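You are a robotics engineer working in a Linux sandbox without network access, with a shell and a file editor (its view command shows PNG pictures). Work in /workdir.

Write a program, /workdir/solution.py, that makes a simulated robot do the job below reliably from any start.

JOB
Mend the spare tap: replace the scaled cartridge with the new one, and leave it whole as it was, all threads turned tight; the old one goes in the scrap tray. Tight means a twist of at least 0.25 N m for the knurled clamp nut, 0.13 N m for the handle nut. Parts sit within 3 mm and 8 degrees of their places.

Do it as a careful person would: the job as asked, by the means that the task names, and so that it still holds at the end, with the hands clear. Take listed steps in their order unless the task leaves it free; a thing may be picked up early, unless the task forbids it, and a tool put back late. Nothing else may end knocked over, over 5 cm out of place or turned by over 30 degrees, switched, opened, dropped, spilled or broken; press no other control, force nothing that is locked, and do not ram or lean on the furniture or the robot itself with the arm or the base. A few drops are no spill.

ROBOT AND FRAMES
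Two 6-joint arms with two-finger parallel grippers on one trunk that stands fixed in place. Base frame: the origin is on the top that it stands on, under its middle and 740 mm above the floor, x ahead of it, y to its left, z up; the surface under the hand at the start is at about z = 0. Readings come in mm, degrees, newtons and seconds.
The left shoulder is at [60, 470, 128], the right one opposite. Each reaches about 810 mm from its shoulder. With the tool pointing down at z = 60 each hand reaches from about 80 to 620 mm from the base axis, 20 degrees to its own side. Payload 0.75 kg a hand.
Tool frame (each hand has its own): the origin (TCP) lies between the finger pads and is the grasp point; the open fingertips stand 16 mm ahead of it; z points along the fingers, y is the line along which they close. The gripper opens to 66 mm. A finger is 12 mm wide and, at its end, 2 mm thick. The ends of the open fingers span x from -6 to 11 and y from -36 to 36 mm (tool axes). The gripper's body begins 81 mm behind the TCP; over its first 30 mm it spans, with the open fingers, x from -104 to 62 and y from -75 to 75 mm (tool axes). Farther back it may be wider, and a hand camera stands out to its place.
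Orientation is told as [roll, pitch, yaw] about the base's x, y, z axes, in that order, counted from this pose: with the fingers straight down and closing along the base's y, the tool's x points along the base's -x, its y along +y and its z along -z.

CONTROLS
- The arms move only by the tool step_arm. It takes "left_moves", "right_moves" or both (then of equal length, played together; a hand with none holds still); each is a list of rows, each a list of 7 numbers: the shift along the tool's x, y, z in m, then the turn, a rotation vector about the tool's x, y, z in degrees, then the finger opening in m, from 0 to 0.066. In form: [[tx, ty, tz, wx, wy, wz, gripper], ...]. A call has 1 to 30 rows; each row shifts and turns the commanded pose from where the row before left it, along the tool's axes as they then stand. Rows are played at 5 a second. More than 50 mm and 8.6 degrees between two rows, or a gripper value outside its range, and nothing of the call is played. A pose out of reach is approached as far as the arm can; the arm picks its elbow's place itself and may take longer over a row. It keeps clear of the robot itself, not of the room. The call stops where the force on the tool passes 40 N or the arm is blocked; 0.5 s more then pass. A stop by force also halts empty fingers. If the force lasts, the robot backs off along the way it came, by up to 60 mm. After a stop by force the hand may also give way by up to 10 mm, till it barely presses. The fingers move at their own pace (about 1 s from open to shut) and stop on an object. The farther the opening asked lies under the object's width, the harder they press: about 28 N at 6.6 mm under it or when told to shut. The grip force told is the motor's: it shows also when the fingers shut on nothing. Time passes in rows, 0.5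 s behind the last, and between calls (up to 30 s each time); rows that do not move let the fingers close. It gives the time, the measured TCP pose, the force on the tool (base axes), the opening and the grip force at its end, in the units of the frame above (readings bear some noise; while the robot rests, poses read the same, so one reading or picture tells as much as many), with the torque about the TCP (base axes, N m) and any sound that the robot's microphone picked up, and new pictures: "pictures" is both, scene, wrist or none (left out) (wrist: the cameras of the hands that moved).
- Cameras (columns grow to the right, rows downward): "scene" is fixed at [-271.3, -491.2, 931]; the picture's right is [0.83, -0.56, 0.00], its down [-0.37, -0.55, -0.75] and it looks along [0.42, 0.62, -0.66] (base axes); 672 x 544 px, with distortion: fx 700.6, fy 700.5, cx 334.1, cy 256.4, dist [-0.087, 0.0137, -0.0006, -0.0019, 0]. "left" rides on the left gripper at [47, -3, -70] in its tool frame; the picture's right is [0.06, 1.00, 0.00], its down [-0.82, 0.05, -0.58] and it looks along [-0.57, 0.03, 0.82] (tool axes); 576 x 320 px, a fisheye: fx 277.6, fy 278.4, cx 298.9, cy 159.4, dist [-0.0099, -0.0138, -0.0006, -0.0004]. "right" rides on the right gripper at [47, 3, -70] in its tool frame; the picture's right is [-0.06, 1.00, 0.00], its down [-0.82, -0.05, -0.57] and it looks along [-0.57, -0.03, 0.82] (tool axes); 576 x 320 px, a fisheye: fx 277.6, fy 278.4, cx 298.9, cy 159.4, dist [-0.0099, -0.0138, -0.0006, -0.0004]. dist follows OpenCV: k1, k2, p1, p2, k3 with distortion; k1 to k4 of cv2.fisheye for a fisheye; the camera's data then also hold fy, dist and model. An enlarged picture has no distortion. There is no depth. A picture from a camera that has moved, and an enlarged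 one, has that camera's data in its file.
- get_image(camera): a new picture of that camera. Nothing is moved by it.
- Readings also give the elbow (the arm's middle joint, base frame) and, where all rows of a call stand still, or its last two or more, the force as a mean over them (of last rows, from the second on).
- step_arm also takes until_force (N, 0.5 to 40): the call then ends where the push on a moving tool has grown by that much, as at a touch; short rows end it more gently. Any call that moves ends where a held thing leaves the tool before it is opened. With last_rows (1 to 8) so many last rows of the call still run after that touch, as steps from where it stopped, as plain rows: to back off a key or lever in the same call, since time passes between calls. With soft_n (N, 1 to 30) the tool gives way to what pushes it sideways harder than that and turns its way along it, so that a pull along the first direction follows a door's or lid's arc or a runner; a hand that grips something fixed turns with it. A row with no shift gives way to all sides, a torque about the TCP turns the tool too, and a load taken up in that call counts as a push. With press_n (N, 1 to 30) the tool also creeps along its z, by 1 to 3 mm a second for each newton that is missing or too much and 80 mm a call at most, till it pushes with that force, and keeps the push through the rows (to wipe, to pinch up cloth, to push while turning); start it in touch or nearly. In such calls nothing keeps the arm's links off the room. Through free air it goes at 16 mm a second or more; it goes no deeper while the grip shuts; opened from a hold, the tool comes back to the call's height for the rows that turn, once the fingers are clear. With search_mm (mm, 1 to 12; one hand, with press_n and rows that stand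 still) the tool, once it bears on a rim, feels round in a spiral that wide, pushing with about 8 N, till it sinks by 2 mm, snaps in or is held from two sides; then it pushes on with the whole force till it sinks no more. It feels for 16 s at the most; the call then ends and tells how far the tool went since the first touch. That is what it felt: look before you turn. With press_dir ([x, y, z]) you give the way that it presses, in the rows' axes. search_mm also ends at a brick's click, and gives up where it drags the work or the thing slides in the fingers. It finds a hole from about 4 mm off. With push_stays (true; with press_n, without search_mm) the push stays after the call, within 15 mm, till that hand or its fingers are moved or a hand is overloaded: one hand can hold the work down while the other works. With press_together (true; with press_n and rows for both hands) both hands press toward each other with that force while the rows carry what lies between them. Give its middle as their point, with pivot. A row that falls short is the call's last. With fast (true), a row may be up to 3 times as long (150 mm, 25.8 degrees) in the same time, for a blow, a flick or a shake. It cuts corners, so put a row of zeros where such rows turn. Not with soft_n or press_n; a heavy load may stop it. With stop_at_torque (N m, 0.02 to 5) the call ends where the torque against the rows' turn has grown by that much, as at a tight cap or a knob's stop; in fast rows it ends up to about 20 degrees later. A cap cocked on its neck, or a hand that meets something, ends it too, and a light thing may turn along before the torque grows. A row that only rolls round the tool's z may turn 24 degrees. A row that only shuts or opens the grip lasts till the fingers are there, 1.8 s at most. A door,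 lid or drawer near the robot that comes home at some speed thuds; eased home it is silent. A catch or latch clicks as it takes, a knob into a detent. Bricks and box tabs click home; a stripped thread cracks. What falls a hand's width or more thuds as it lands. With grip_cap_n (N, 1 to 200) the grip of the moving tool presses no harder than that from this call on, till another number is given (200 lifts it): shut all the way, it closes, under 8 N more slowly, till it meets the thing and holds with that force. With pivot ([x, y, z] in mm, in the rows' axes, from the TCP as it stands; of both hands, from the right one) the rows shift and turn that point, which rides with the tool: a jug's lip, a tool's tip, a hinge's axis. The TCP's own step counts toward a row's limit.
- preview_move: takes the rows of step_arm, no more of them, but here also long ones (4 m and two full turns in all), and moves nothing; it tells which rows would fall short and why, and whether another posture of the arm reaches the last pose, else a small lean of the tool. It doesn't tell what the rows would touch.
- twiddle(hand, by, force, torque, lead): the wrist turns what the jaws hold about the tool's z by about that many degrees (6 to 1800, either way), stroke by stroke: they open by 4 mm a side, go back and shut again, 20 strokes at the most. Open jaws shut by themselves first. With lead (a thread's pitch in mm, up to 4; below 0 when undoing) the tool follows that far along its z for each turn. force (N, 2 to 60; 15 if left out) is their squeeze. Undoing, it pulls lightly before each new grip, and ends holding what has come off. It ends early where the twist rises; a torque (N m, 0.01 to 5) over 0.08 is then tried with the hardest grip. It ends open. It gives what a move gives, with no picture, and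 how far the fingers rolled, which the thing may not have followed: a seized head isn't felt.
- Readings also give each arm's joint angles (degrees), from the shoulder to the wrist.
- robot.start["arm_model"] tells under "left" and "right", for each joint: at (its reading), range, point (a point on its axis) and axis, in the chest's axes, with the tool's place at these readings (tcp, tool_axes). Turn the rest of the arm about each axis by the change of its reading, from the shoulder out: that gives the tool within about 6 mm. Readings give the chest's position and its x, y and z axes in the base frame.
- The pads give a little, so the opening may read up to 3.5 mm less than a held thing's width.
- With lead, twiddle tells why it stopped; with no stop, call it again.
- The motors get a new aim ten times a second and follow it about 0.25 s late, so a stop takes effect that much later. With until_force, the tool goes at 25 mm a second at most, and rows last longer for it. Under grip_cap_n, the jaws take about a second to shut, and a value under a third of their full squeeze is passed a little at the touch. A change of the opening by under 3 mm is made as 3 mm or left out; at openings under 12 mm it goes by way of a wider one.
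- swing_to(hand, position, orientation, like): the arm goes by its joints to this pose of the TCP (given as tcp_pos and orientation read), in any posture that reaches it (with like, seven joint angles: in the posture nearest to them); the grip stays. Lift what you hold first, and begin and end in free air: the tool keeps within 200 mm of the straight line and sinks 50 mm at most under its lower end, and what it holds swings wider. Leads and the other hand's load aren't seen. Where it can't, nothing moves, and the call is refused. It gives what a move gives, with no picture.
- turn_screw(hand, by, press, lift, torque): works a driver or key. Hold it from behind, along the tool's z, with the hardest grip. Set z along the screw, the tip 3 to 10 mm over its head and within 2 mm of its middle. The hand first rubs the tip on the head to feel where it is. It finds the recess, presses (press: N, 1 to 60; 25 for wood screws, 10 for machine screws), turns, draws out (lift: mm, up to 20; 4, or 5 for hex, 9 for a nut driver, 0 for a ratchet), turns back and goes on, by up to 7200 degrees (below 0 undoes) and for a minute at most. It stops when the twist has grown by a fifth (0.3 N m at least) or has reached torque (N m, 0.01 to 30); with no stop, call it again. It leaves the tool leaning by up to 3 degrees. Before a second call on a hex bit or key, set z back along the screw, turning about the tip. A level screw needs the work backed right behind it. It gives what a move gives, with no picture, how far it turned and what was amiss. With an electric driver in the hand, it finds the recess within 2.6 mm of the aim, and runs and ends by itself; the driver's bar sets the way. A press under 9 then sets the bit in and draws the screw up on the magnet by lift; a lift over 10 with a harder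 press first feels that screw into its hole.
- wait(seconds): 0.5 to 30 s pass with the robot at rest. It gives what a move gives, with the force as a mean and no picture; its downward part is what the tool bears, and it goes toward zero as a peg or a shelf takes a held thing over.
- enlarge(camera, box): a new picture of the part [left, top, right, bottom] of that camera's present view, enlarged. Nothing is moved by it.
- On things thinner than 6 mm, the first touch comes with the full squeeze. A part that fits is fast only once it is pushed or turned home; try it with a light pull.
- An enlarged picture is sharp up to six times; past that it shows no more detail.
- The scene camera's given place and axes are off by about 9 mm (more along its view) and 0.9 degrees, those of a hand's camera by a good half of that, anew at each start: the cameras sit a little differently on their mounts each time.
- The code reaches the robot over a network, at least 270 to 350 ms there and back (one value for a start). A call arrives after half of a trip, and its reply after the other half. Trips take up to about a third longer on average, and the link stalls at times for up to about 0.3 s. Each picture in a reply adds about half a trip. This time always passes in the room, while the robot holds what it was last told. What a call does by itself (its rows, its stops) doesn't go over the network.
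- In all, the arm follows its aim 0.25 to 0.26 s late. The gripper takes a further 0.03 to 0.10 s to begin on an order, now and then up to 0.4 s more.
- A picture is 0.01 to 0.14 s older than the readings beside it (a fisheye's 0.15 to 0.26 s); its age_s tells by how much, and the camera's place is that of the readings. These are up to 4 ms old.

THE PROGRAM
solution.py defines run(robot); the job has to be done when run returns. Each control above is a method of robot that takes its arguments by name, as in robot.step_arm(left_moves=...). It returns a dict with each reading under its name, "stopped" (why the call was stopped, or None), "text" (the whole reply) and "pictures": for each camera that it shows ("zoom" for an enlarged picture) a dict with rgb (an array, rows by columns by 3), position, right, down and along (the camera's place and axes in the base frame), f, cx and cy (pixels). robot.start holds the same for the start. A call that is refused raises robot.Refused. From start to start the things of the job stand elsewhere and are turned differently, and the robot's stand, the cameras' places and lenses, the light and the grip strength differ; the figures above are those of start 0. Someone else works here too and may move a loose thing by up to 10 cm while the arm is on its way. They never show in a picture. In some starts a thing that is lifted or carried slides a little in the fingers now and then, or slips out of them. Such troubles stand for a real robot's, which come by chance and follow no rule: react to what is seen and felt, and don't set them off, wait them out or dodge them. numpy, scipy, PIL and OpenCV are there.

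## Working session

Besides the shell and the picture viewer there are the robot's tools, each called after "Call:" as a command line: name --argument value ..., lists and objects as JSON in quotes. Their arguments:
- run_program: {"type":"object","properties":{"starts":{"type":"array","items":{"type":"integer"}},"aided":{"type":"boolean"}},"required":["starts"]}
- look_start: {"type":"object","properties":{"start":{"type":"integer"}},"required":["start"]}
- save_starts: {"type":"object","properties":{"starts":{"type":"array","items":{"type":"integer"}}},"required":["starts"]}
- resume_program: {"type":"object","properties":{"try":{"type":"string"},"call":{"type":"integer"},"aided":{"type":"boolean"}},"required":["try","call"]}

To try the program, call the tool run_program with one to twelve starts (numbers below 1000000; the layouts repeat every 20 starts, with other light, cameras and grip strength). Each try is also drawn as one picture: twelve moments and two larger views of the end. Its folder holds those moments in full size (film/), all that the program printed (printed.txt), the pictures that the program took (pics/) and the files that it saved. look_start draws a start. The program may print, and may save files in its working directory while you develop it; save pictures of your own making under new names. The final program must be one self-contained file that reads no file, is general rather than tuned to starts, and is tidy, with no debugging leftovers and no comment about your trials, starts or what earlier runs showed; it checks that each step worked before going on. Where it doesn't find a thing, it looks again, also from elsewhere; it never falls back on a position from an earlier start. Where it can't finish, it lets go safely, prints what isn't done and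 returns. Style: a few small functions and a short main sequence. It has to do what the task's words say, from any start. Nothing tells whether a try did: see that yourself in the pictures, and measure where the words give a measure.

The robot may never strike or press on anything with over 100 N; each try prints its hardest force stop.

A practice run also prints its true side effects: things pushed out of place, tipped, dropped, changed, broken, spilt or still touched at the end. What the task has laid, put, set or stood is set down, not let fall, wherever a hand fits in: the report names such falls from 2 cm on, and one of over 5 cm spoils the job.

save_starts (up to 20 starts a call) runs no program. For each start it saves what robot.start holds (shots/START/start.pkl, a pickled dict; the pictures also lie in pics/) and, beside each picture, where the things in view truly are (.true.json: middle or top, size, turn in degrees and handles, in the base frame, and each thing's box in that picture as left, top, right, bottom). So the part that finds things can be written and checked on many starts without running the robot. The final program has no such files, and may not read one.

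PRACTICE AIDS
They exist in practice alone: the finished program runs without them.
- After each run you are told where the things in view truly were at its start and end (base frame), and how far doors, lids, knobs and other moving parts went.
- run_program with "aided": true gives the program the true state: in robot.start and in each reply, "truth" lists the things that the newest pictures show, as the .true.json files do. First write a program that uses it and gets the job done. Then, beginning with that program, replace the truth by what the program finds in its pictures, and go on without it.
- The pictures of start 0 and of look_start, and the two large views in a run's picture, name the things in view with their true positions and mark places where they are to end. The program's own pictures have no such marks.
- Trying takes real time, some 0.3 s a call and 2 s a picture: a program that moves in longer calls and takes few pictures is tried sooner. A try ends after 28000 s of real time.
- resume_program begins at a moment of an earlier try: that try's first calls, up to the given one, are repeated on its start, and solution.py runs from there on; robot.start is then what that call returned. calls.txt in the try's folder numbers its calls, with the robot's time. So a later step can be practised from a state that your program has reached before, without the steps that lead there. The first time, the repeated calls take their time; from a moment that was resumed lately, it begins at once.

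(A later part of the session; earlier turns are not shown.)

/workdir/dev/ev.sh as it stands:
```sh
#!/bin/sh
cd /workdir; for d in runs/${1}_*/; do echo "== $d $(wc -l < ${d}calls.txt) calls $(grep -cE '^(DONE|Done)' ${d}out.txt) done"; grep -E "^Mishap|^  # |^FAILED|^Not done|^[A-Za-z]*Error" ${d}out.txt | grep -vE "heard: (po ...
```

Call:
run_program --starts '[60,61,62,63,64,65,66,67,71,73,87,91]'

```text
start 60: the program ran to its end; ended at 1464 s after 850 calls; force stops 0; side effects: none; picture: runs/048_start60/film.png
truly, at the start (base frame, mm): new cartridge middle [69.0, 69.0, 41.0], turned -1.0 degrees; tap handle middle [270.0, 237.0, 154.0], turned -180.0 degrees; dome cover middle [270.0, 202.0, 117.0], turned 180.0 degrees; handle nut middle [270.0, 203.0, 174.0], turned -180.0 degrees; scrap top [287.0, -13.0, 4.0], turned 125.0 degrees; water filter base middle [270.0, -518.0, 34.0], turned -90.0 degrees; housing seal middle [405.0, -427.0, 19.0], turned -90.0 degrees; housing seal middle [405.0, -517.0, 19.0], turned -90.0 degrees; sediment cartridge middle [305.0, -282.0, 50.0], turned -90.0 degrees; seal rest middle [405.0, -517.0, 8.0], turned -90.0 degrees; carbon cartridge middle [205.0, -282.0, 50.0], turned -90.0 degrees; mineral cartridge middle [405.0, -282.0, 50.0], turned -90.0 degrees; spare tap body middle [270.0, 243.0, 58.0], turned 180.0 degrees; housing seal middle [405.0, -607.0, 19.0], turned -90.0 degrees; leaflet middle [576.0, -517.0, 133.0], turned -90.0 degrees; flow knob middle [325.0, -203.0, 13.0], turned -90.0 degrees
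truly, at the end (base frame, mm): tap handle middle [270.0, 237.0, 154.0], turned -179.0 degrees; dome cover middle [270.0, 202.0, 117.0], turned -180.0 degrees; handle nut middle [270.0, 202.0, 174.0], turned -21.0 degrees; scaled cartridge middle [288.0, -12.0, 45.0], turned 176.0 degrees; scrap top [288.0, -14.0, 4.0], turned 125.0 degrees; spare tap body middle [270.0, 243.0, 58.0], turned 180.0 degrees; water filter base middle [270.0, -518.0, 34.0], turned -90.0 degrees; housing seal middle [405.0, -427.0, 19.0], turned -90.0 degrees; housing seal middle [405.0, -517.0, 19.0], turned -90.0 degrees; sediment cartridge middle [305.0, -282.0, 50.0], turned -90.0 degrees; seal rest middle [405.0, -517.0, 8.0], turned -90.0 degrees; carbon cartridge middle [205.0, -282.0, 50.0], turned -90.0 degrees; mineral cartridge middle [405.0, -282.0, 50.0], turned -90.0 degrees; housing seal middle [405.0, -607.0, 19.0], turned -90.0 degrees; leaflet middle [524.0, 92.0, 133.0], turned -97.0 degrees; leaflet middle [576.0, -517.0, 133.0], turned -90.0 degrees

start 61: the program ran to its end; ended at 1841 s after 771 calls; force stops 0; side effects: none; picture: runs/048_start61/film.png
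truly, at the start (base frame, mm): new cartridge middle [110.0, 24.0, 41.0], turned -101.0 degrees; tap handle middle [270.0, 187.0, 154.0], turned -180.0 degrees; dome cover middle [270.0, 152.0, 117.0], turned 180.0 degrees; handle nut middle [270.0, 153.0, 174.0], turned -180.0 degrees; scrap top [343.0, -82.0, 4.0], turned -56.0 degrees; sediment cartridge middle [305.0, -332.0, 50.0], turned -90.0 degrees; spare tap body middle [270.0, 193.0, 58.0], turned 180.0 degrees; water filter base middle [270.0, -568.0, 34.0], turned -90.0 degrees; carbon cartridge middle [205.0, -332.0, 50.0], turned -90.0 degrees; mineral cartridge middle [405.0, -332.0, 50.0], turned -90.0 degrees; housing seal middle [405.0, -477.0, 19.0], turned -90.0 degrees; housing seal middle [405.0, -567.0, 19.0], turned -90.0 degrees; leaflet middle [555.0, 132.0, 133.0], turned -85.0 degrees; seal rest middle [405.0, -567.0, 8.0], turned -90.0 degrees; leaflet middle [576.0, -567.0, 133.0], turned -90.0 degrees; housing seal middle [405.0, -658.0, 19.0], turned -90.0 degrees
truly, at the end (base frame, mm): new cartridge middle [-15.0, 48.0, 14.0], turned -28.0 degrees; stop ring middle [253.0, 396.0, 5.0], turned 90.0 degrees; tap handle middle [66.0, 190.0, 9.0], turned 163.0 degrees; knurled clamp nut middle [135.0, 167.0, 11.0], turned -16.0 degrees; dome cover middle [319.0, 481.0, 25.0], turned 90.0 degrees; handle nut middle [283.0, 440.0, 9.0], turned -86.0 degrees; scaled cartridge middle [341.0, -79.0, 45.0], turned 178.0 degrees; scrap top [343.0, -82.0, 4.0], turned -56.0 degrees; spare tap body middle [270.0, 193.0, 58.0], turned -180.0 degrees; sediment cartridge middle [305.0, -332.0, 50.0], turned -90.0 degrees; water filter base middle [270.0, -568.0, 34.0], turned -90.0 degrees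; carbon cartridge middle [205.0, -332.0, 50.0], turned -90.0 degrees; mineral cartridge middle [405.0, -332.0, 50.0], turned -90.0 degrees; housing seal middle [405.0, -477.0, 19.0], turned -90.0 degrees; housing seal middle [405.0, -567.0, 19.0], turned -90.0 degrees; seal rest middle [405.0, -567.0, 8.0], turned -90.0 degrees

start 62: the program ran to its end; ended at 1449 s after 878 calls; force stops 0; side effects: none; picture: runs/048_start62/film.png
truly, at the start (base frame, mm): new cartridge middle [136.0, 37.0, 41.0], turned -163.0 degrees; tap handle middle [320.0, 237.0, 154.0], turned -180.0 degrees; dome cover middle [320.0, 202.0, 117.0], turned 180.0 degrees; handle nut middle [320.0, 203.0, 174.0], turned -180.0 degrees; scrap top [327.0, -46.0, 4.0], turned -112.0 degrees; water filter base middle [320.0, -518.0, 34.0], turned -90.0 degrees; spare tap body middle [320.0, 243.0, 58.0], turned 180.0 degrees; carbon cartridge middle [255.0, -282.0, 50.0], turned -90.0 degrees; sediment cartridge middle [355.0, -282.0, 50.0], turned -90.0 degrees; housing seal middle [455.0, -427.0, 19.0], turned -90.0 degrees; housing seal middle [455.0, -517.0, 19.0], turned -90.0 degrees; seal rest middle [455.0, -517.0, 8.0], turned -90.0 degrees; mineral cartridge middle [455.0, -282.0, 50.0], turned -90.0 degrees; housing seal middle [455.0, -607.0, 19.0], turned -90.0 degrees; leaflet middle [607.0, 255.0, 133.0], turned -89.0 degrees; leaflet middle [626.0, -517.0, 133.0], turned -90.0 degrees
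truly, at the end (base frame, mm): tap handle middle [320.0, 237.0, 154.0], turned 180.0 degrees; dome cover middle [320.0, 202.0, 117.0], turned 180.0 degrees; handle nut middle [320.0, 202.0, 174.0], turned -24.0 degrees; scaled cartridge middle [322.0, -43.0, 45.0], turned 178.0 degrees; scrap top [327.0, -47.0, 4.0], turned -112.0 degrees; spare tap body middle [320.0, 243.0, 58.0], turned 180.0 degrees; water filter base middle [320.0, -518.0, 34.0], turned -90.0 degrees; carbon cartridge middle [255.0, -282.0, 50.0], turned -90.0 degrees; sediment cartridge middle [355.0, -282.0, 50.0], turned -90.0 degrees; housing seal middle [455.0, -427.0, 19.0], turned -90.0 degrees; housing seal middle [455.0, -517.0, 19.0], turned -90.0 degrees; seal rest middle [455.0, -517.0, 8.0], turned -90.0 degrees; mineral cartridge middle [455.0, -282.0, 50.0], turned -90.0 degrees; leaflet middle [607.0, 255.0, 133.0], turned -89.0 degrees; housing seal middle [455.0, -607.0, 19.0], turned -90.0 degrees; scrap tray middle [327.0, -47.0, 11.0], turned -112.0 degrees

start 63: the program ran to its end; ended at 1472 s after 859 calls; force stops 0; side effects: none; picture: runs/048_start63/film.png
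truly, at the start (base frame, mm): new cartridge middle [224.0, -13.0, 41.0], turned -42.0 degrees; tap handle middle [270.0, 187.0, 154.0], turned -180.0 degrees; dome cover middle [270.0, 152.0, 117.0], turned 180.0 degrees; handle nut middle [270.0, 153.0, 174.0], turned -180.0 degrees; scrap top [361.0, -62.0, 4.0], turned -88.0 degrees; leaflet middle [549.0, 255.0, 133.0], turned -86.0 degrees; spare tap body middle [270.0, 193.0, 58.0], turned 180.0 degrees; sediment cartridge middle [305.0, -332.0, 50.0], turned -90.0 degrees; water filter base middle [270.0, -568.0, 34.0], turned -90.0 degrees; carbon cartridge middle [205.0, -332.0, 50.0], turned -90.0 degrees; housing seal middle [405.0, -477.0, 19.0], turned -90.0 degrees; mineral cartridge middle [405.0, -332.0, 50.0], turned -90.0 degrees; housing seal middle [405.0, -567.0, 19.0], turned -90.0 degrees; seal rest middle [405.0, -567.0, 8.0], turned -90.0 degrees; housing seal middle [405.0, -658.0, 19.0], turned -90.0 degrees; leaflet middle [576.0, -567.0, 133.0], turned -90.0 degrees
truly, at the end (base frame, mm): tap handle middle [271.0, 187.0, 154.0], turned 179.0 degrees; dome cover middle [270.0, 152.0, 117.0], turned 180.0 degrees; handle nut middle [270.0, 152.0, 174.0], turned -16.0 degrees; scaled cartridge middle [358.0, -51.0, 45.0], turned 179.0 degrees; scrap top [361.0, -63.0, 4.0], turned -88.0 degrees; spare tap body middle [270.0, 193.0, 58.0], turned 180.0 degrees; sediment cartridge middle [305.0, -332.0, 50.0], turned -90.0 degrees; water filter base middle [270.0, -568.0, 34.0], turned -90.0 degrees; carbon cartridge middle [205.0, -332.0, 50.0], turned -90.0 degrees; housing seal middle [405.0, -477.0, 19.0], turned -90.0 degrees; mineral cartridge middle [405.0, -332.0, 50.0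], turned -90.0 degrees; housing seal middle [405.0, -567.0, 19.0], turned -90.0 degrees; seal rest middle [405.0, -567.0, 8.0], turned -90.0 degrees; leaflet middle [549.0, 255.0, 133.0], turned -86.0 degrees; housing seal middle [405.0, -658.0, 19.0], turned -90.0 degrees; leaflet middle [576.0, -567.0, 133.0], turned -90.0 degrees

start 64: the program ran to its end; ended at 1395 s after 821 calls; force stops 0; side effects: none; picture: runs/048_start64/film.png
truly, at the start (base frame, mm): new cartridge middle [154.0, 23.0, 41.0], turned -43.0 degrees; tap handle middle [270.0, 187.0, 154.0], turned -180.0 degrees; dome cover middle [270.0, 152.0, 117.0], turned 180.0 degrees; handle nut middle [270.0, 153.0, 174.0], turned -180.0 degrees; scrap top [299.0, -78.0, 4.0], turned 133.0 degrees; sediment cartridge middle [305.0, -332.0, 50.0], turned -90.0 degrees; water filter base middle [270.0, -568.0, 34.0], turned -90.0 degrees; carbon cartridge middle [205.0, -332.0, 50.0], turned -90.0 degrees; mineral cartridge middle [405.0, -332.0, 50.0], turned -90.0 degrees; housing seal middle [405.0, -477.0, 19.0], turned -90.0 degrees; housing seal middle [405.0, -567.0, 19.0], turned -90.0 degrees; spare tap body middle [270.0, 193.0, 58.0], turned 180.0 degrees; seal rest middle [405.0, -567.0, 8.0], turned -90.0 degrees; leaflet middle [539.0, 229.0, 133.0], turned -92.0 degrees; leaflet middle [576.0, -567.0, 133.0], turned -90.0 degrees; housing seal middle [405.0, -658.0, 19.0], turned -90.0 degrees
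truly, at the end (base frame, mm): tap handle middle [270.0, 187.0, 154.0], turned 179.0 degrees; dome cover middle [270.0, 153.0, 117.0], turned -180.0 degrees; handle nut middle [270.0, 153.0, 174.0], turned -23.0 degrees; scaled cartridge middle [295.0, -76.0, 45.0], turned 175.0 degrees; scrap top [299.0, -79.0, 4.0], turned 133.0 degrees; spare tap body middle [270.0, 193.0, 58.0], turned 180.0 degrees; sediment cartridge middle [305.0, -332.0, 50.0], turned -90.0 degrees; water filter base middle [270.0, -568.0, 34.0], turned -90.0 degrees; carbon cartridge middle [205.0, -332.0, 50.0], turned -90.0 degrees; mineral cartridge middle [405.0, -332.0, 50.0], turned -90.0 degrees; housing seal middle [405.0, -477.0, 19.0], turned -90.0 degrees; housing seal middle [405.0, -567.0, 19.0], turned -90.0 degrees; seal rest middle [405.0, -567.0, 8.0], turned -90.0 degrees; leaflet middle [539.0, 229.0, 133.0], turned -92.0 degrees; leaflet middle [576.0, -567.0, 133.0], turned -90.0 degrees; housing seal middle [405.0, -658.0, 19.0], turned -90.0 degrees

start 65: the program ran to its end; ended at 1399 s after 807 calls; force stops 0; side effects: none; picture: runs/048_start65/film.png
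truly, at the start (base frame, mm): new cartridge middle [170.0, 42.0, 41.0], turned 70.0 degrees; tap handle middle [270.0, 237.0, 154.0], turned -180.0 degrees; dome cover middle [270.0, 202.0, 117.0], turned 180.0 degrees; handle nut middle [270.0, 203.0, 174.0], turned -180.0 degrees; scrap top [314.0, -1.0, 4.0], turned -40.0 degrees; water filter base middle [270.0, -518.0, 34.0], turned -90.0 degrees; housing seal middle [405.0, -427.0, 19.0], turned -90.0 degrees; housing seal middle [405.0, -517.0, 19.0], turned -90.0 degrees; sediment cartridge middle [305.0, -282.0, 50.0], turned -90.0 degrees; seal rest middle [405.0, -517.0, 8.0], turned -90.0 degrees; carbon cartridge middle [205.0, -282.0, 50.0], turned -90.0 degrees; mineral cartridge middle [405.0, -282.0, 50.0], turned -90.0 degrees; housing seal middle [405.0, -607.0, 19.0], turned -90.0 degrees; spare tap body middle [270.0, 243.0, 58.0], turned 180.0 degrees; leaflet middle [576.0, -517.0, 133.0], turned -90.0 degrees; leaflet middle [531.0, 283.0, 133.0], turned -89.0 degrees
truly, at the end (base frame, mm): tap handle middle [270.0, 237.0, 154.0], turned 180.0 degrees; dome cover middle [270.0, 202.0, 117.0], turned 180.0 degrees; handle nut middle [270.0, 202.0, 174.0], turned -20.0 degrees; scaled cartridge middle [312.0, 2.0, 45.0], turned 179.0 degrees; scrap top [314.0, -1.0, 4.0], turned -40.0 degrees; spare tap body middle [270.0, 243.0, 58.0], turned 180.0 degrees; water filter base middle [270.0, -518.0, 34.0], turned -90.0 degrees; housing seal middle [405.0, -427.0, 19.0], turned -90.0 degrees; housing seal middle [405.0, -517.0, 19.0], turned -90.0 degrees; sediment cartridge middle [305.0, -282.0, 50.0], turned -90.0 degrees; seal rest middle [405.0, -517.0, 8.0], turned -90.0 degrees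; carbon cartridge middle [205.0, -282.0, 50.0], turned -90.0 degrees; mineral cartridge middle [405.0, -282.0, 50.0], turned -90.0 degrees; leaflet middle [531.0, 283.0, 133.0], turned -89.0 degrees; housing seal middle [405.0, -607.0, 19.0], turned -90.0 degrees; leaflet middle [576.0, -517.0, 133.0], turned -90.0 degrees

start 66: the program ran to its end; ended at 2057 s after 1009 calls; force stops 0; side effects: none; picture: runs/048_start66/film.png
truly, at the start (base frame, mm): new cartridge middle [128.0, -53.0, 41.0], turned 131.0 degrees; tap handle middle [270.0, 187.0, 154.0], turned -180.0 degrees; dome cover middle [270.0, 152.0, 117.0], turned 180.0 degrees; handle nut middle [270.0, 153.0, 174.0], turned -180.0 degrees; scrap top [338.0, -22.0, 4.0], turned -85.0 degrees; sediment cartridge middle [305.0, -332.0, 50.0], turned -90.0 degrees; spare tap body middle [270.0, 193.0, 58.0], turned 180.0 degrees; water filter base middle [270.0, -568.0, 34.0], turned -90.0 degrees; carbon cartridge middle [205.0, -332.0, 50.0], turned -90.0 degrees; housing seal middle [405.0, -477.0, 19.0], turned -90.0 degrees; mineral cartridge middle [405.0, -332.0, 50.0], turned -90.0 degrees; housing seal middle [405.0, -567.0, 19.0], turned -90.0 degrees; seal rest middle [405.0, -567.0, 8.0], turned -90.0 degrees; leaflet middle [545.0, 161.0, 133.0], turned -82.0 degrees; leaflet middle [576.0, -567.0, 133.0], turned -90.0 degrees; housing seal middle [405.0, -658.0, 19.0], turned -90.0 degrees
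truly, at the end (base frame, mm): new cartridge middle [270.0, 154.0, 132.0], turned -180.0 degrees; stop ring middle [270.0, 152.0, 132.0], turned -180.0 degrees; tap handle middle [105.0, 153.0, 14.0], turned 121.0 degrees; dome cover middle [270.0, 152.0, 117.0], turned -180.0 degrees; handle nut middle [283.0, 443.0, 9.0], turned -87.0 degrees; scaled cartridge middle [337.0, -14.0, 45.0], turned -180.0 degrees; scrap top [338.0, -22.0, 4.0], turned -85.0 degrees; spare tap body middle [270.0, 193.0, 58.0], turned -180.0 degrees; scrap tray middle [338.0, -22.0, 11.0], turned -85.0 degrees; small plastic tub middle [105.0, -187.0, 32.0], turned -85.0 degrees; sediment cartridge middle [305.0, -332.0, 50.0], turned -90.0 degrees; water filter base middle [270.0, -568.0, 34.0], turned -90.0 degrees; carbon cartridge middle [205.0, -332.0, 50.0], turned -90.0 degrees; housing seal middle [405.0, -477.0, 19.0], turned -90.0 degrees; mineral cartridge middle [405.0, -332.0, 50.0], turned -90.0 degrees; inlet elbow middle [225.0, -244.0, 18.0], turned -90.0 degrees

start 67: the program ran to its end; ended at 1817 s after 1005 calls; force stops 0; side effects: none; picture: runs/048_start67/film.png
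truly, at the start (base frame, mm): new cartridge middle [264.0, -24.0, 41.0], turned 81.0 degrees; tap handle middle [320.0, 187.0, 154.0], turned -180.0 degrees; dome cover middle [320.0, 152.0, 117.0], turned 180.0 degrees; handle nut middle [320.0, 153.0, 174.0], turned -180.0 degrees; scrap top [428.0, -22.0, 4.0], turned -104.0 degrees; spare tap body middle [320.0, 193.0, 58.0], turned 180.0 degrees; carbon cartridge middle [255.0, -332.0, 50.0], turned -90.0 degrees; sediment cartridge middle [355.0, -332.0, 50.0], turned -90.0 degrees; water filter base middle [320.0, -568.0, 34.0], turned -90.0 degrees; mineral cartridge middle [455.0, -332.0, 50.0], turned -90.0 degrees; housing seal middle [455.0, -477.0, 19.0], turned -90.0 degrees; housing seal middle [455.0, -567.0, 19.0], turned -90.0 degrees; seal rest middle [455.0, -567.0, 8.0], turned -90.0 degrees; inlet elbow middle [275.0, -244.0, 18.0], turned -90.0 degrees; flow knob middle [375.0, -253.0, 13.0], turned -90.0 degrees; leaflet middle [595.0, 281.0, 133.0], turned -86.0 degrees
truly, at the end (base frame, mm): tap handle middle [321.0, 186.0, 154.0], turned 180.0 degrees; dome cover middle [320.0, 152.0, 117.0], turned -178.0 degrees; handle nut middle [320.0, 152.0, 174.0], turned -20.0 degrees; scaled cartridge middle [423.0, -14.0, 45.0], turned -177.0 degrees; scrap top [428.0, -23.0, 4.0], turned -104.0 degrees; spare tap body middle [320.0, 193.0, 58.0], turned -180.0 degrees; carbon cartridge middle [255.0, -332.0, 50.0], turned -90.0 degrees; sediment cartridge middle [355.0, -332.0, 50.0], turned -90.0 degrees; water filter base middle [320.0, -568.0, 34.0], turned -90.0 degrees; mineral cartridge middle [455.0, -332.0, 50.0], turned -90.0 degrees; housing seal middle [455.0, -477.0,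 19.0], turned -90.0 degrees; housing seal middle [455.0, -567.0, 19.0], turned -90.0 degrees; seal rest middle [455.0, -567.0, 8.0], turned -90.0 degrees; scrap tray middle [428.0, -23.0, 11.0], turned -104.0 degrees; leaflet middle [595.0, 281.0, 133.0], turned -86.0 degrees; inlet elbow middle [275.0, -244.0, 18.0], turned -90.0 degrees

start 71: the program ran to its end; ended at 1557 s after 916 calls; force stops 0; side effects: none; picture: runs/048_start71/film.png
truly, at the start (base frame, mm): new cartridge middle [317.0, -165.0, 41.0], turned -58.0 degrees; tap handle middle [320.0, 187.0, 154.0], turned -180.0 degrees; dome cover middle [320.0, 152.0, 117.0], turned 180.0 degrees; handle nut middle [320.0, 153.0, 174.0], turned -180.0 degrees; scrap top [377.0, -1.0, 4.0], turned -89.0 degrees; spare tap body middle [320.0, 193.0, 58.0], turned 180.0 degrees; scrap tray middle [377.0, -1.0, 11.0], turned -89.0 degrees; small plastic tub middle [155.0, -187.0, 32.0], turned -85.0 degrees; inlet elbow middle [275.0, -244.0, 18.0], turned -90.0 degrees; flow knob middle [375.0, -253.0, 13.0], turned -90.0 degrees; carbon cartridge middle [255.0, -332.0, 50.0], turned -90.0 degrees; sediment cartridge middle [355.0, -332.0, 50.0], turned -90.0 degrees; mineral cartridge middle [455.0, -332.0, 50.0], turned -90.0 degrees; leaflet middle [610.0, 75.0, 133.0], turned -85.0 degrees
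truly, at the end (base frame, mm): tap handle middle [321.0, 187.0, 154.0], turned 179.0 degrees; dome cover middle [320.0, 152.0, 117.0], turned -180.0 degrees; handle nut middle [320.0, 152.0, 174.0], turned -25.0 degrees; scaled cartridge middle [376.0, 7.0, 45.0], turned -175.0 degrees; scrap top [378.0, -2.0, 4.0], turned -89.0 degrees; spare tap body middle [320.0, 193.0, 58.0], turned 180.0 degrees; carbon cartridge middle [255.0, -332.0, 50.0], turned -90.0 degrees; sediment cartridge middle [355.0, -332.0, 50.0], turned -90.0 degrees; water filter base middle [320.0, -568.0, 34.0], turned -90.0 degrees; housing seal middle [455.0, -477.0, 19.0], turned -90.0 degrees; mineral cartridge middle [455.0, -332.0, 50.0], turned -90.0 degrees; scrap tray middle [378.0, -2.0, 11.0], turned -89.0 degrees; housing seal middle [455.0, -567.0, 19.0], turned -90.0 degrees; seal rest middle [455.0, -567.0, 8.0], turned -90.0 degrees; inlet elbow middle [275.0, -244.0, 18.0], turned -90.0 degrees; leaflet middle [610.0, 75.0, 133.0], turned -85.0 degrees

start 73: the program ran to its end; ended at 1580 s after 897 calls; force stops 0; side effects: none; picture: runs/048_start73/film.png
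truly, at the start (base frame, mm): new cartridge middle [165.0, -1.0, 41.0], turned 175.0 degrees; tap handle middle [270.0, 187.0, 154.0], turned -180.0 degrees; dome cover middle [270.0, 152.0, 117.0], turned 180.0 degrees; handle nut middle [270.0, 153.0, 174.0], turned -180.0 degrees; scrap top [292.0, -111.0, 4.0], turned 130.0 degrees; spare tap body middle [270.0, 193.0, 58.0], turned 180.0 degrees; sediment cartridge middle [305.0, -332.0, 50.0], turned -90.0 degrees; water filter base middle [270.0, -568.0, 34.0], turned -90.0 degrees; leaflet middle [499.0, 102.0, 133.0], turned -95.0 degrees; carbon cartridge middle [205.0, -332.0, 50.0], turned -90.0 degrees; mineral cartridge middle [405.0, -332.0, 50.0], turned -90.0 degrees; housing seal middle [405.0, -477.0, 19.0], turned -90.0 degrees; housing seal middle [405.0, -567.0, 19.0], turned -90.0 degrees; seal rest middle [405.0, -567.0, 8.0], turned -90.0 degrees; leaflet middle [576.0, -567.0, 133.0], turned -90.0 degrees; housing seal middle [405.0, -658.0, 19.0], turned -90.0 degrees
truly, at the end (base frame, mm): tap handle middle [270.0, 187.0, 154.0], turned -180.0 degrees; dome cover middle [270.0, 153.0, 117.0], turned 180.0 degrees; handle nut middle [270.0, 153.0, 174.0], turned -15.0 degrees; scaled cartridge middle [287.0, -105.0, 45.0], turned 172.0 degrees; scrap top [292.0, -111.0, 4.0], turned 130.0 degrees; spare tap body middle [270.0, 193.0, 58.0], turned 180.0 degrees; sediment cartridge middle [305.0, -332.0, 50.0], turned -90.0 degrees; water filter base middle [270.0, -568.0, 34.0], turned -90.0 degrees; carbon cartridge middle [205.0, -332.0, 50.0], turned -90.0 degrees; mineral cartridge middle [405.0, -332.0, 50.0], turned -90.0 degrees; housing seal middle [405.0, -477.0, 19.0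], turned -90.0 degrees; leaflet middle [499.0, 102.0, 133.0], turned -95.0 degrees; housing seal middle [405.0, -567.0, 19.0], turned -90.0 degrees; seal rest middle [405.0, -567.0, 8.0], turned -90.0 degrees; leaflet middle [576.0, -567.0, 133.0], turned -90.0 degrees; housing seal middle [405.0, -658.0, 19.0], turned -90.0 degrees

start 87: the program ran to its end; ended at 1392 s after 846 calls; force stops 0; side effects: none; picture: runs/048_start87/film.png
truly, at the start (base frame, mm): new cartridge middle [264.0, -24.0, 41.0], turned 81.0 degrees; tap handle middle [320.0, 187.0, 154.0], turned -180.0 degrees; dome cover middle [320.0, 152.0, 117.0], turned 180.0 degrees; handle nut middle [320.0, 153.0, 174.0], turned -180.0 degrees; scrap top [428.0, -22.0, 4.0], turned -104.0 degrees; carbon cartridge middle [255.0, -332.0, 50.0], turned -90.0 degrees; sediment cartridge middle [355.0, -332.0, 50.0], turned -90.0 degrees; water filter base middle [320.0, -568.0, 34.0], turned -90.0 degrees; spare tap body middle [320.0, 193.0, 58.0], turned 180.0 degrees; mineral cartridge middle [455.0, -332.0, 50.0], turned -90.0 degrees; housing seal middle [455.0, -477.0, 19.0], turned -90.0 degrees; housing seal middle [455.0, -567.0, 19.0], turned -90.0 degrees; seal rest middle [455.0, -567.0, 8.0], turned -90.0 degrees; inlet elbow middle [275.0, -244.0, 18.0], turned -90.0 degrees; flow knob middle [375.0, -253.0, 13.0], turned -90.0 degrees; housing seal middle [455.0, -658.0, 19.0], turned -90.0 degrees
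truly, at the end (base frame, mm): tap handle middle [321.0, 187.0, 154.0], turned 180.0 degrees; dome cover middle [320.0, 152.0, 117.0], turned -179.0 degrees; handle nut middle [320.0, 152.0, 174.0], turned -27.0 degrees; scaled cartridge middle [424.0, -16.0, 45.0], turned -174.0 degrees; scrap top [428.0, -23.0, 4.0], turned -104.0 degrees; spare tap body middle [320.0, 193.0, 58.0], turned 180.0 degrees; carbon cartridge middle [255.0, -332.0, 50.0], turned -90.0 degrees; sediment cartridge middle [355.0, -332.0, 50.0], turned -90.0 degrees; water filter base middle [320.0, -568.0, 34.0], turned -90.0 degrees; mineral cartridge middle [455.0, -332.0, 50.0], turned -90.0 degrees; housing seal middle [455.0, -477.0, 19.0], turned -90.0 degrees; housing seal middle [455.0, -567.0, 19.0], turned -90.0 degrees; seal rest middle [455.0, -567.0, 8.0], turned -90.0 degrees; scrap tray middle [428.0, -23.0, 11.0], turned -104.0 degrees; leaflet middle [595.0, 281.0, 133.0], turned -86.0 degrees; inlet elbow middle [275.0, -244.0, 18.0], turned -90.0 degrees

start 91: the program ran to its end; ended at 1607 s after 900 calls; force stops 0; side effects: none; picture: runs/048_start91/film.png
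truly, at the start (base frame, mm): new cartridge middle [317.0, -165.0, 41.0], turned -58.0 degrees; tap handle middle [320.0, 187.0, 154.0], turned -180.0 degrees; dome cover middle [320.0, 152.0, 117.0], turned 180.0 degrees; handle nut middle [320.0, 153.0, 174.0], turned -180.0 degrees; scrap top [377.0, -1.0, 4.0], turned -89.0 degrees; carbon cartridge middle [255.0, -332.0, 50.0], turned -90.0 degrees; sediment cartridge middle [355.0, -332.0, 50.0], turned -90.0 degrees; water filter base middle [320.0, -568.0, 34.0], turned -90.0 degrees; spare tap body middle [320.0, 193.0, 58.0], turned 180.0 degrees; housing seal middle [455.0, -477.0, 19.0], turned -90.0 degrees; mineral cartridge middle [455.0, -332.0, 50.0], turned -90.0 degrees; housing seal middle [455.0, -567.0, 19.0], turned -90.0 degrees; seal rest middle [455.0, -567.0, 8.0], turned -90.0 degrees; inlet elbow middle [275.0, -244.0, 18.0], turned -90.0 degrees; flow knob middle [375.0, -253.0, 13.0], turned -90.0 degrees; housing seal middle [455.0, -658.0, 19.0], turned -90.0 degrees
truly, at the end (base frame, mm): tap handle middle [321.0, 187.0, 154.0], turned 179.0 degrees; dome cover middle [320.0, 152.0, 117.0], turned -180.0 degrees; handle nut middle [320.0, 152.0, 174.0], turned -26.0 degrees; scaled cartridge middle [374.0, 6.0, 45.0], turned -175.0 degrees; scrap top [378.0, -2.0, 4.0], turned -89.0 degrees; spare tap body middle [320.0, 193.0, 58.0], turned 180.0 degrees; carbon cartridge middle [255.0, -332.0, 50.0], turned -90.0 degrees; sediment cartridge middle [355.0, -332.0, 50.0], turned -90.0 degrees; water filter base middle [320.0, -568.0, 34.0], turned -90.0 degrees; housing seal middle [455.0, -477.0, 19.0], turned -90.0 degrees; scrap tray middle [378.0, -2.0, 11.0], turned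 -89.0 degrees; housing seal middle [455.0, -567.0, 19.0], turned -90.0 degrees; seal rest middle [455.0, -567.0, 8.0], turned -90.0 degrees; leaflet middle [610.0, 75.0, 133.0], turned -85.0 degrees; inlet elbow middle [275.0, -244.0, 18.0], turned -90.0 degrees; flow knob middle [375.0, -253.0, 13.0], turned -90.0 degrees
```

```bash
cd /workdir; sh dev/ev.sh 047
```

```text
== runs/047_*/  calls  donedev/ev.sh: line 2: runs/047_*/calls.txt: No such file or directory
grep: runs/047_*/out.txt: No such file or directory
grep: runs/047_*/out.txt: No such file or directory
```

```bash
cd /workdir; ls; ls dev; wc -l dev/c[0-9]*_*.py
```

```text
dev
pics
runs
shots
solution.py
start0
tmp
base.py
c1_geometry.py
c2_arm.py
c3_edges.py
c4_slab.py
c5_parts.py
c6_tap.py
c6a_room.py
c7_hand.py
c8_table.py
c9_job.py
dbg.py
dr.sh
e1.py
e10.py
e11.py
e12.py
e13.py
e14.py
e15.py
e16.py
e2.py
e3.py
e4.py
e5.py
e6.py
e7.py
e8.py
e9.py
ev.sh
fits.py
geo.py
mk.sh
off.py
old
out.sh
sfm.py
show.py
tr.py
v032
v035
v036
v037
v042
  123 dev/c1_geometry.py
  243 dev/c2_arm.py
  160 dev/c3_edges.py
  134 dev/c4_slab.py
  142 dev/c5_parts.py
  102 dev/c6_tap.py
  112 dev/c6a_room.py
  212 dev/c7_hand.py
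  313 dev/c8_table.py
  110 dev/c9_job.py
 1651 total
```

```bash
cd /workdir; cat dev/ev.sh dev/dr.sh dev/mk.sh; ls -d runs/048* 2>/dev/null || ls -d */048* | head -20
```

```text
#!/bin/sh
cd /workdir; for d in runs/${1}_*/; do echo "== $d $(wc -l < ${d}calls.txt) calls $(grep -cE '^(DONE|Done)' ${d}out.txt) done"; grep -E "^Mishap|^  # |^FAILED|^Not done|^[A-Za-z]*Error" ${d}out.txt | grep -vE "heard: (pop|snap)'\]" | sed 's/; the commanded pose is now the measured one//; s/hardest press[^,]*,[^,]*,//' | cut -c1-${2:-150} | head -${3:-8}; done
#!/bin/sh
cd /workdir; for d in runs/${1}*/; do echo "== $d"; grep -E "^DROP|^TRUTH|^MINE|^Mishap|^RESULT|^ *drag|recognise|Error|^  # " ${d}out.txt | grep -vE "heard: (pop|snap|thud)'\]|forced drop|TRUTH found|-> .None, 0|handle nut|dome cover|stop ring" | sed -E 's/ t [0-9]+$//; s/.*recognise .*, (0\.[0-9]+)\) n ([0-9]+)/~\1@\2/; s/  +/ /g; s/; the commanded pose is now the measured one//; s/\. /  /g' | cut -c1-${2:-110} | awk '/^~/{printf "%s ",$0; r=1; next} {if(r)print ""; r=0; print}' | uniq; done
#!/bin/sh
cd /workdir; cat $(ls dev/c[0-9]*_*.py | LC_ALL=C sort) dev/dbg.py dev/tr.py dev/$1.py > solution.py
runs/048_start60
runs/048_start61
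runs/048_start62
runs/048_start63
runs/048_start64
runs/048_start65
runs/048_start66
runs/048_start67
runs/048_start71
runs/048_start73
runs/048_start87
runs/048_start91
```

```bash
cd /workdir; sh dev/ev.sh 048 | head -70; sh dev/dr.sh 048_start61 | head -50
```

```text
== runs/048_start60/ 850 calls 1 done
== runs/048_start61/ 771 calls 0 done
  # 130 step_arm ['heard: thud', 'stopped in row 7 (left hand): the held thing left the tool']
Mishap: the arm was stopped (stopped in row 7 (left hand): the held thing left the tool).
  # 388 step_arm ['heard: thud', 'stopped in row 5 (left hand): the held thing left the tool']
Mishap: the arm was stopped (stopped in row 5 (left hand): the held thing left the tool).
Mishap: the new cartridge was not found.
Mishap: the new cartridge was not found.
Mishap: the new cartridge was not found.
Mishap: the new cartridge was not found.
== runs/048_start62/ 878 calls 1 done
  # 579 step_arm ["left hand out of reach, approached as far as the arm can: row 1 (row 1: the arm can't take that pose from this posture; short by 0.
== runs/048_start63/ 859 calls 1 done
== runs/048_start64/ 821 calls 1 done
== runs/048_start65/ 807 calls 1 done
  # 519 step_arm ["left hand out of reach, approached as far as the arm can: row 1 (row 1: the arm can't take that pose from this posture; short by 0.
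== runs/048_start66/ 1009 calls 0 done
  # 142 step_arm ['heard: thud', 'stopped in row 10 (left hand): the held thing left the tool']
Mishap: the arm was stopped (stopped in row 10 (left hand): the held thing left the tool).
Mishap: a pose is out of reach.
Mishap: a pose is out of reach.
Mishap: a pose is out of reach.
Mishap: a pose is out of reach.
Mishap: the handle does not lie still.
Mishap: a pose is out of reach.
== runs/048_start67/ 1005 calls 1 done
  # 155 step_arm ['stopped in row 4 (left hand): the held thing left the tool']
Mishap: the arm was stopped (stopped in row 4 (left hand): the held thing left the tool).
Mishap: the stop ring is not in the fingers.
== runs/048_start71/ 916 calls 1 done
Mishap: the clamp nut is not where it was.
== runs/048_start73/ 897 calls 1 done
Mishap: the stop ring is not where it was.
== runs/048_start87/ 846 calls 1 done
== runs/048_start91/ 900 calls 1 done
Mishap: the dome cover is not where it was.
== runs/048_start61/
 # 130 step_arm ['heard: thud', 'stopped in row 7 (left hand): the held thing left the tool']
Mishap: the arm was stopped (stopped in row 7 (left hand): the held thing left the tool).
~0.75@140 
 # 388 step_arm ['heard: thud', 'stopped in row 5 (left hand): the held thing left the tool']
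Mishap: the arm was stopped (stopped in row 5 (left hand): the held thing left the tool).
~0.09@398 ~0.27@406 ~0.00@412 ~0.27@423 ~0.36@437 ~0.37@447 ~0.26@453 ~0.11@462 
Mishap: the new cartridge was not found.
~0.11@475 ~0.25@483 ~0.00@489 ~0.22@500 ~0.15@513 ~0.12@520 ~0.39@528 ~0.18@534 
Mishap: the new cartridge was not found.
~0.09@548 ~0.24@556 ~0.00@562 ~0.23@573 ~0.39@591 ~0.18@597 ~0.12@606 
Mishap: the new cartridge was not found.
~0.12@619 ~0.21@627 ~0.00@633 ~0.05@639 ~0.25@650 ~0.13@663 ~0.38@671 ~0.17@677 ~0.24@684 
Mishap: the new cartridge was not found.
~0.10@698 ~0.24@706 ~0.00@712 ~0.26@723 ~0.01@741 ~0.41@747 ~0.22@753 ~0.14@763 
Mishap: the new cartridge was not found.
```

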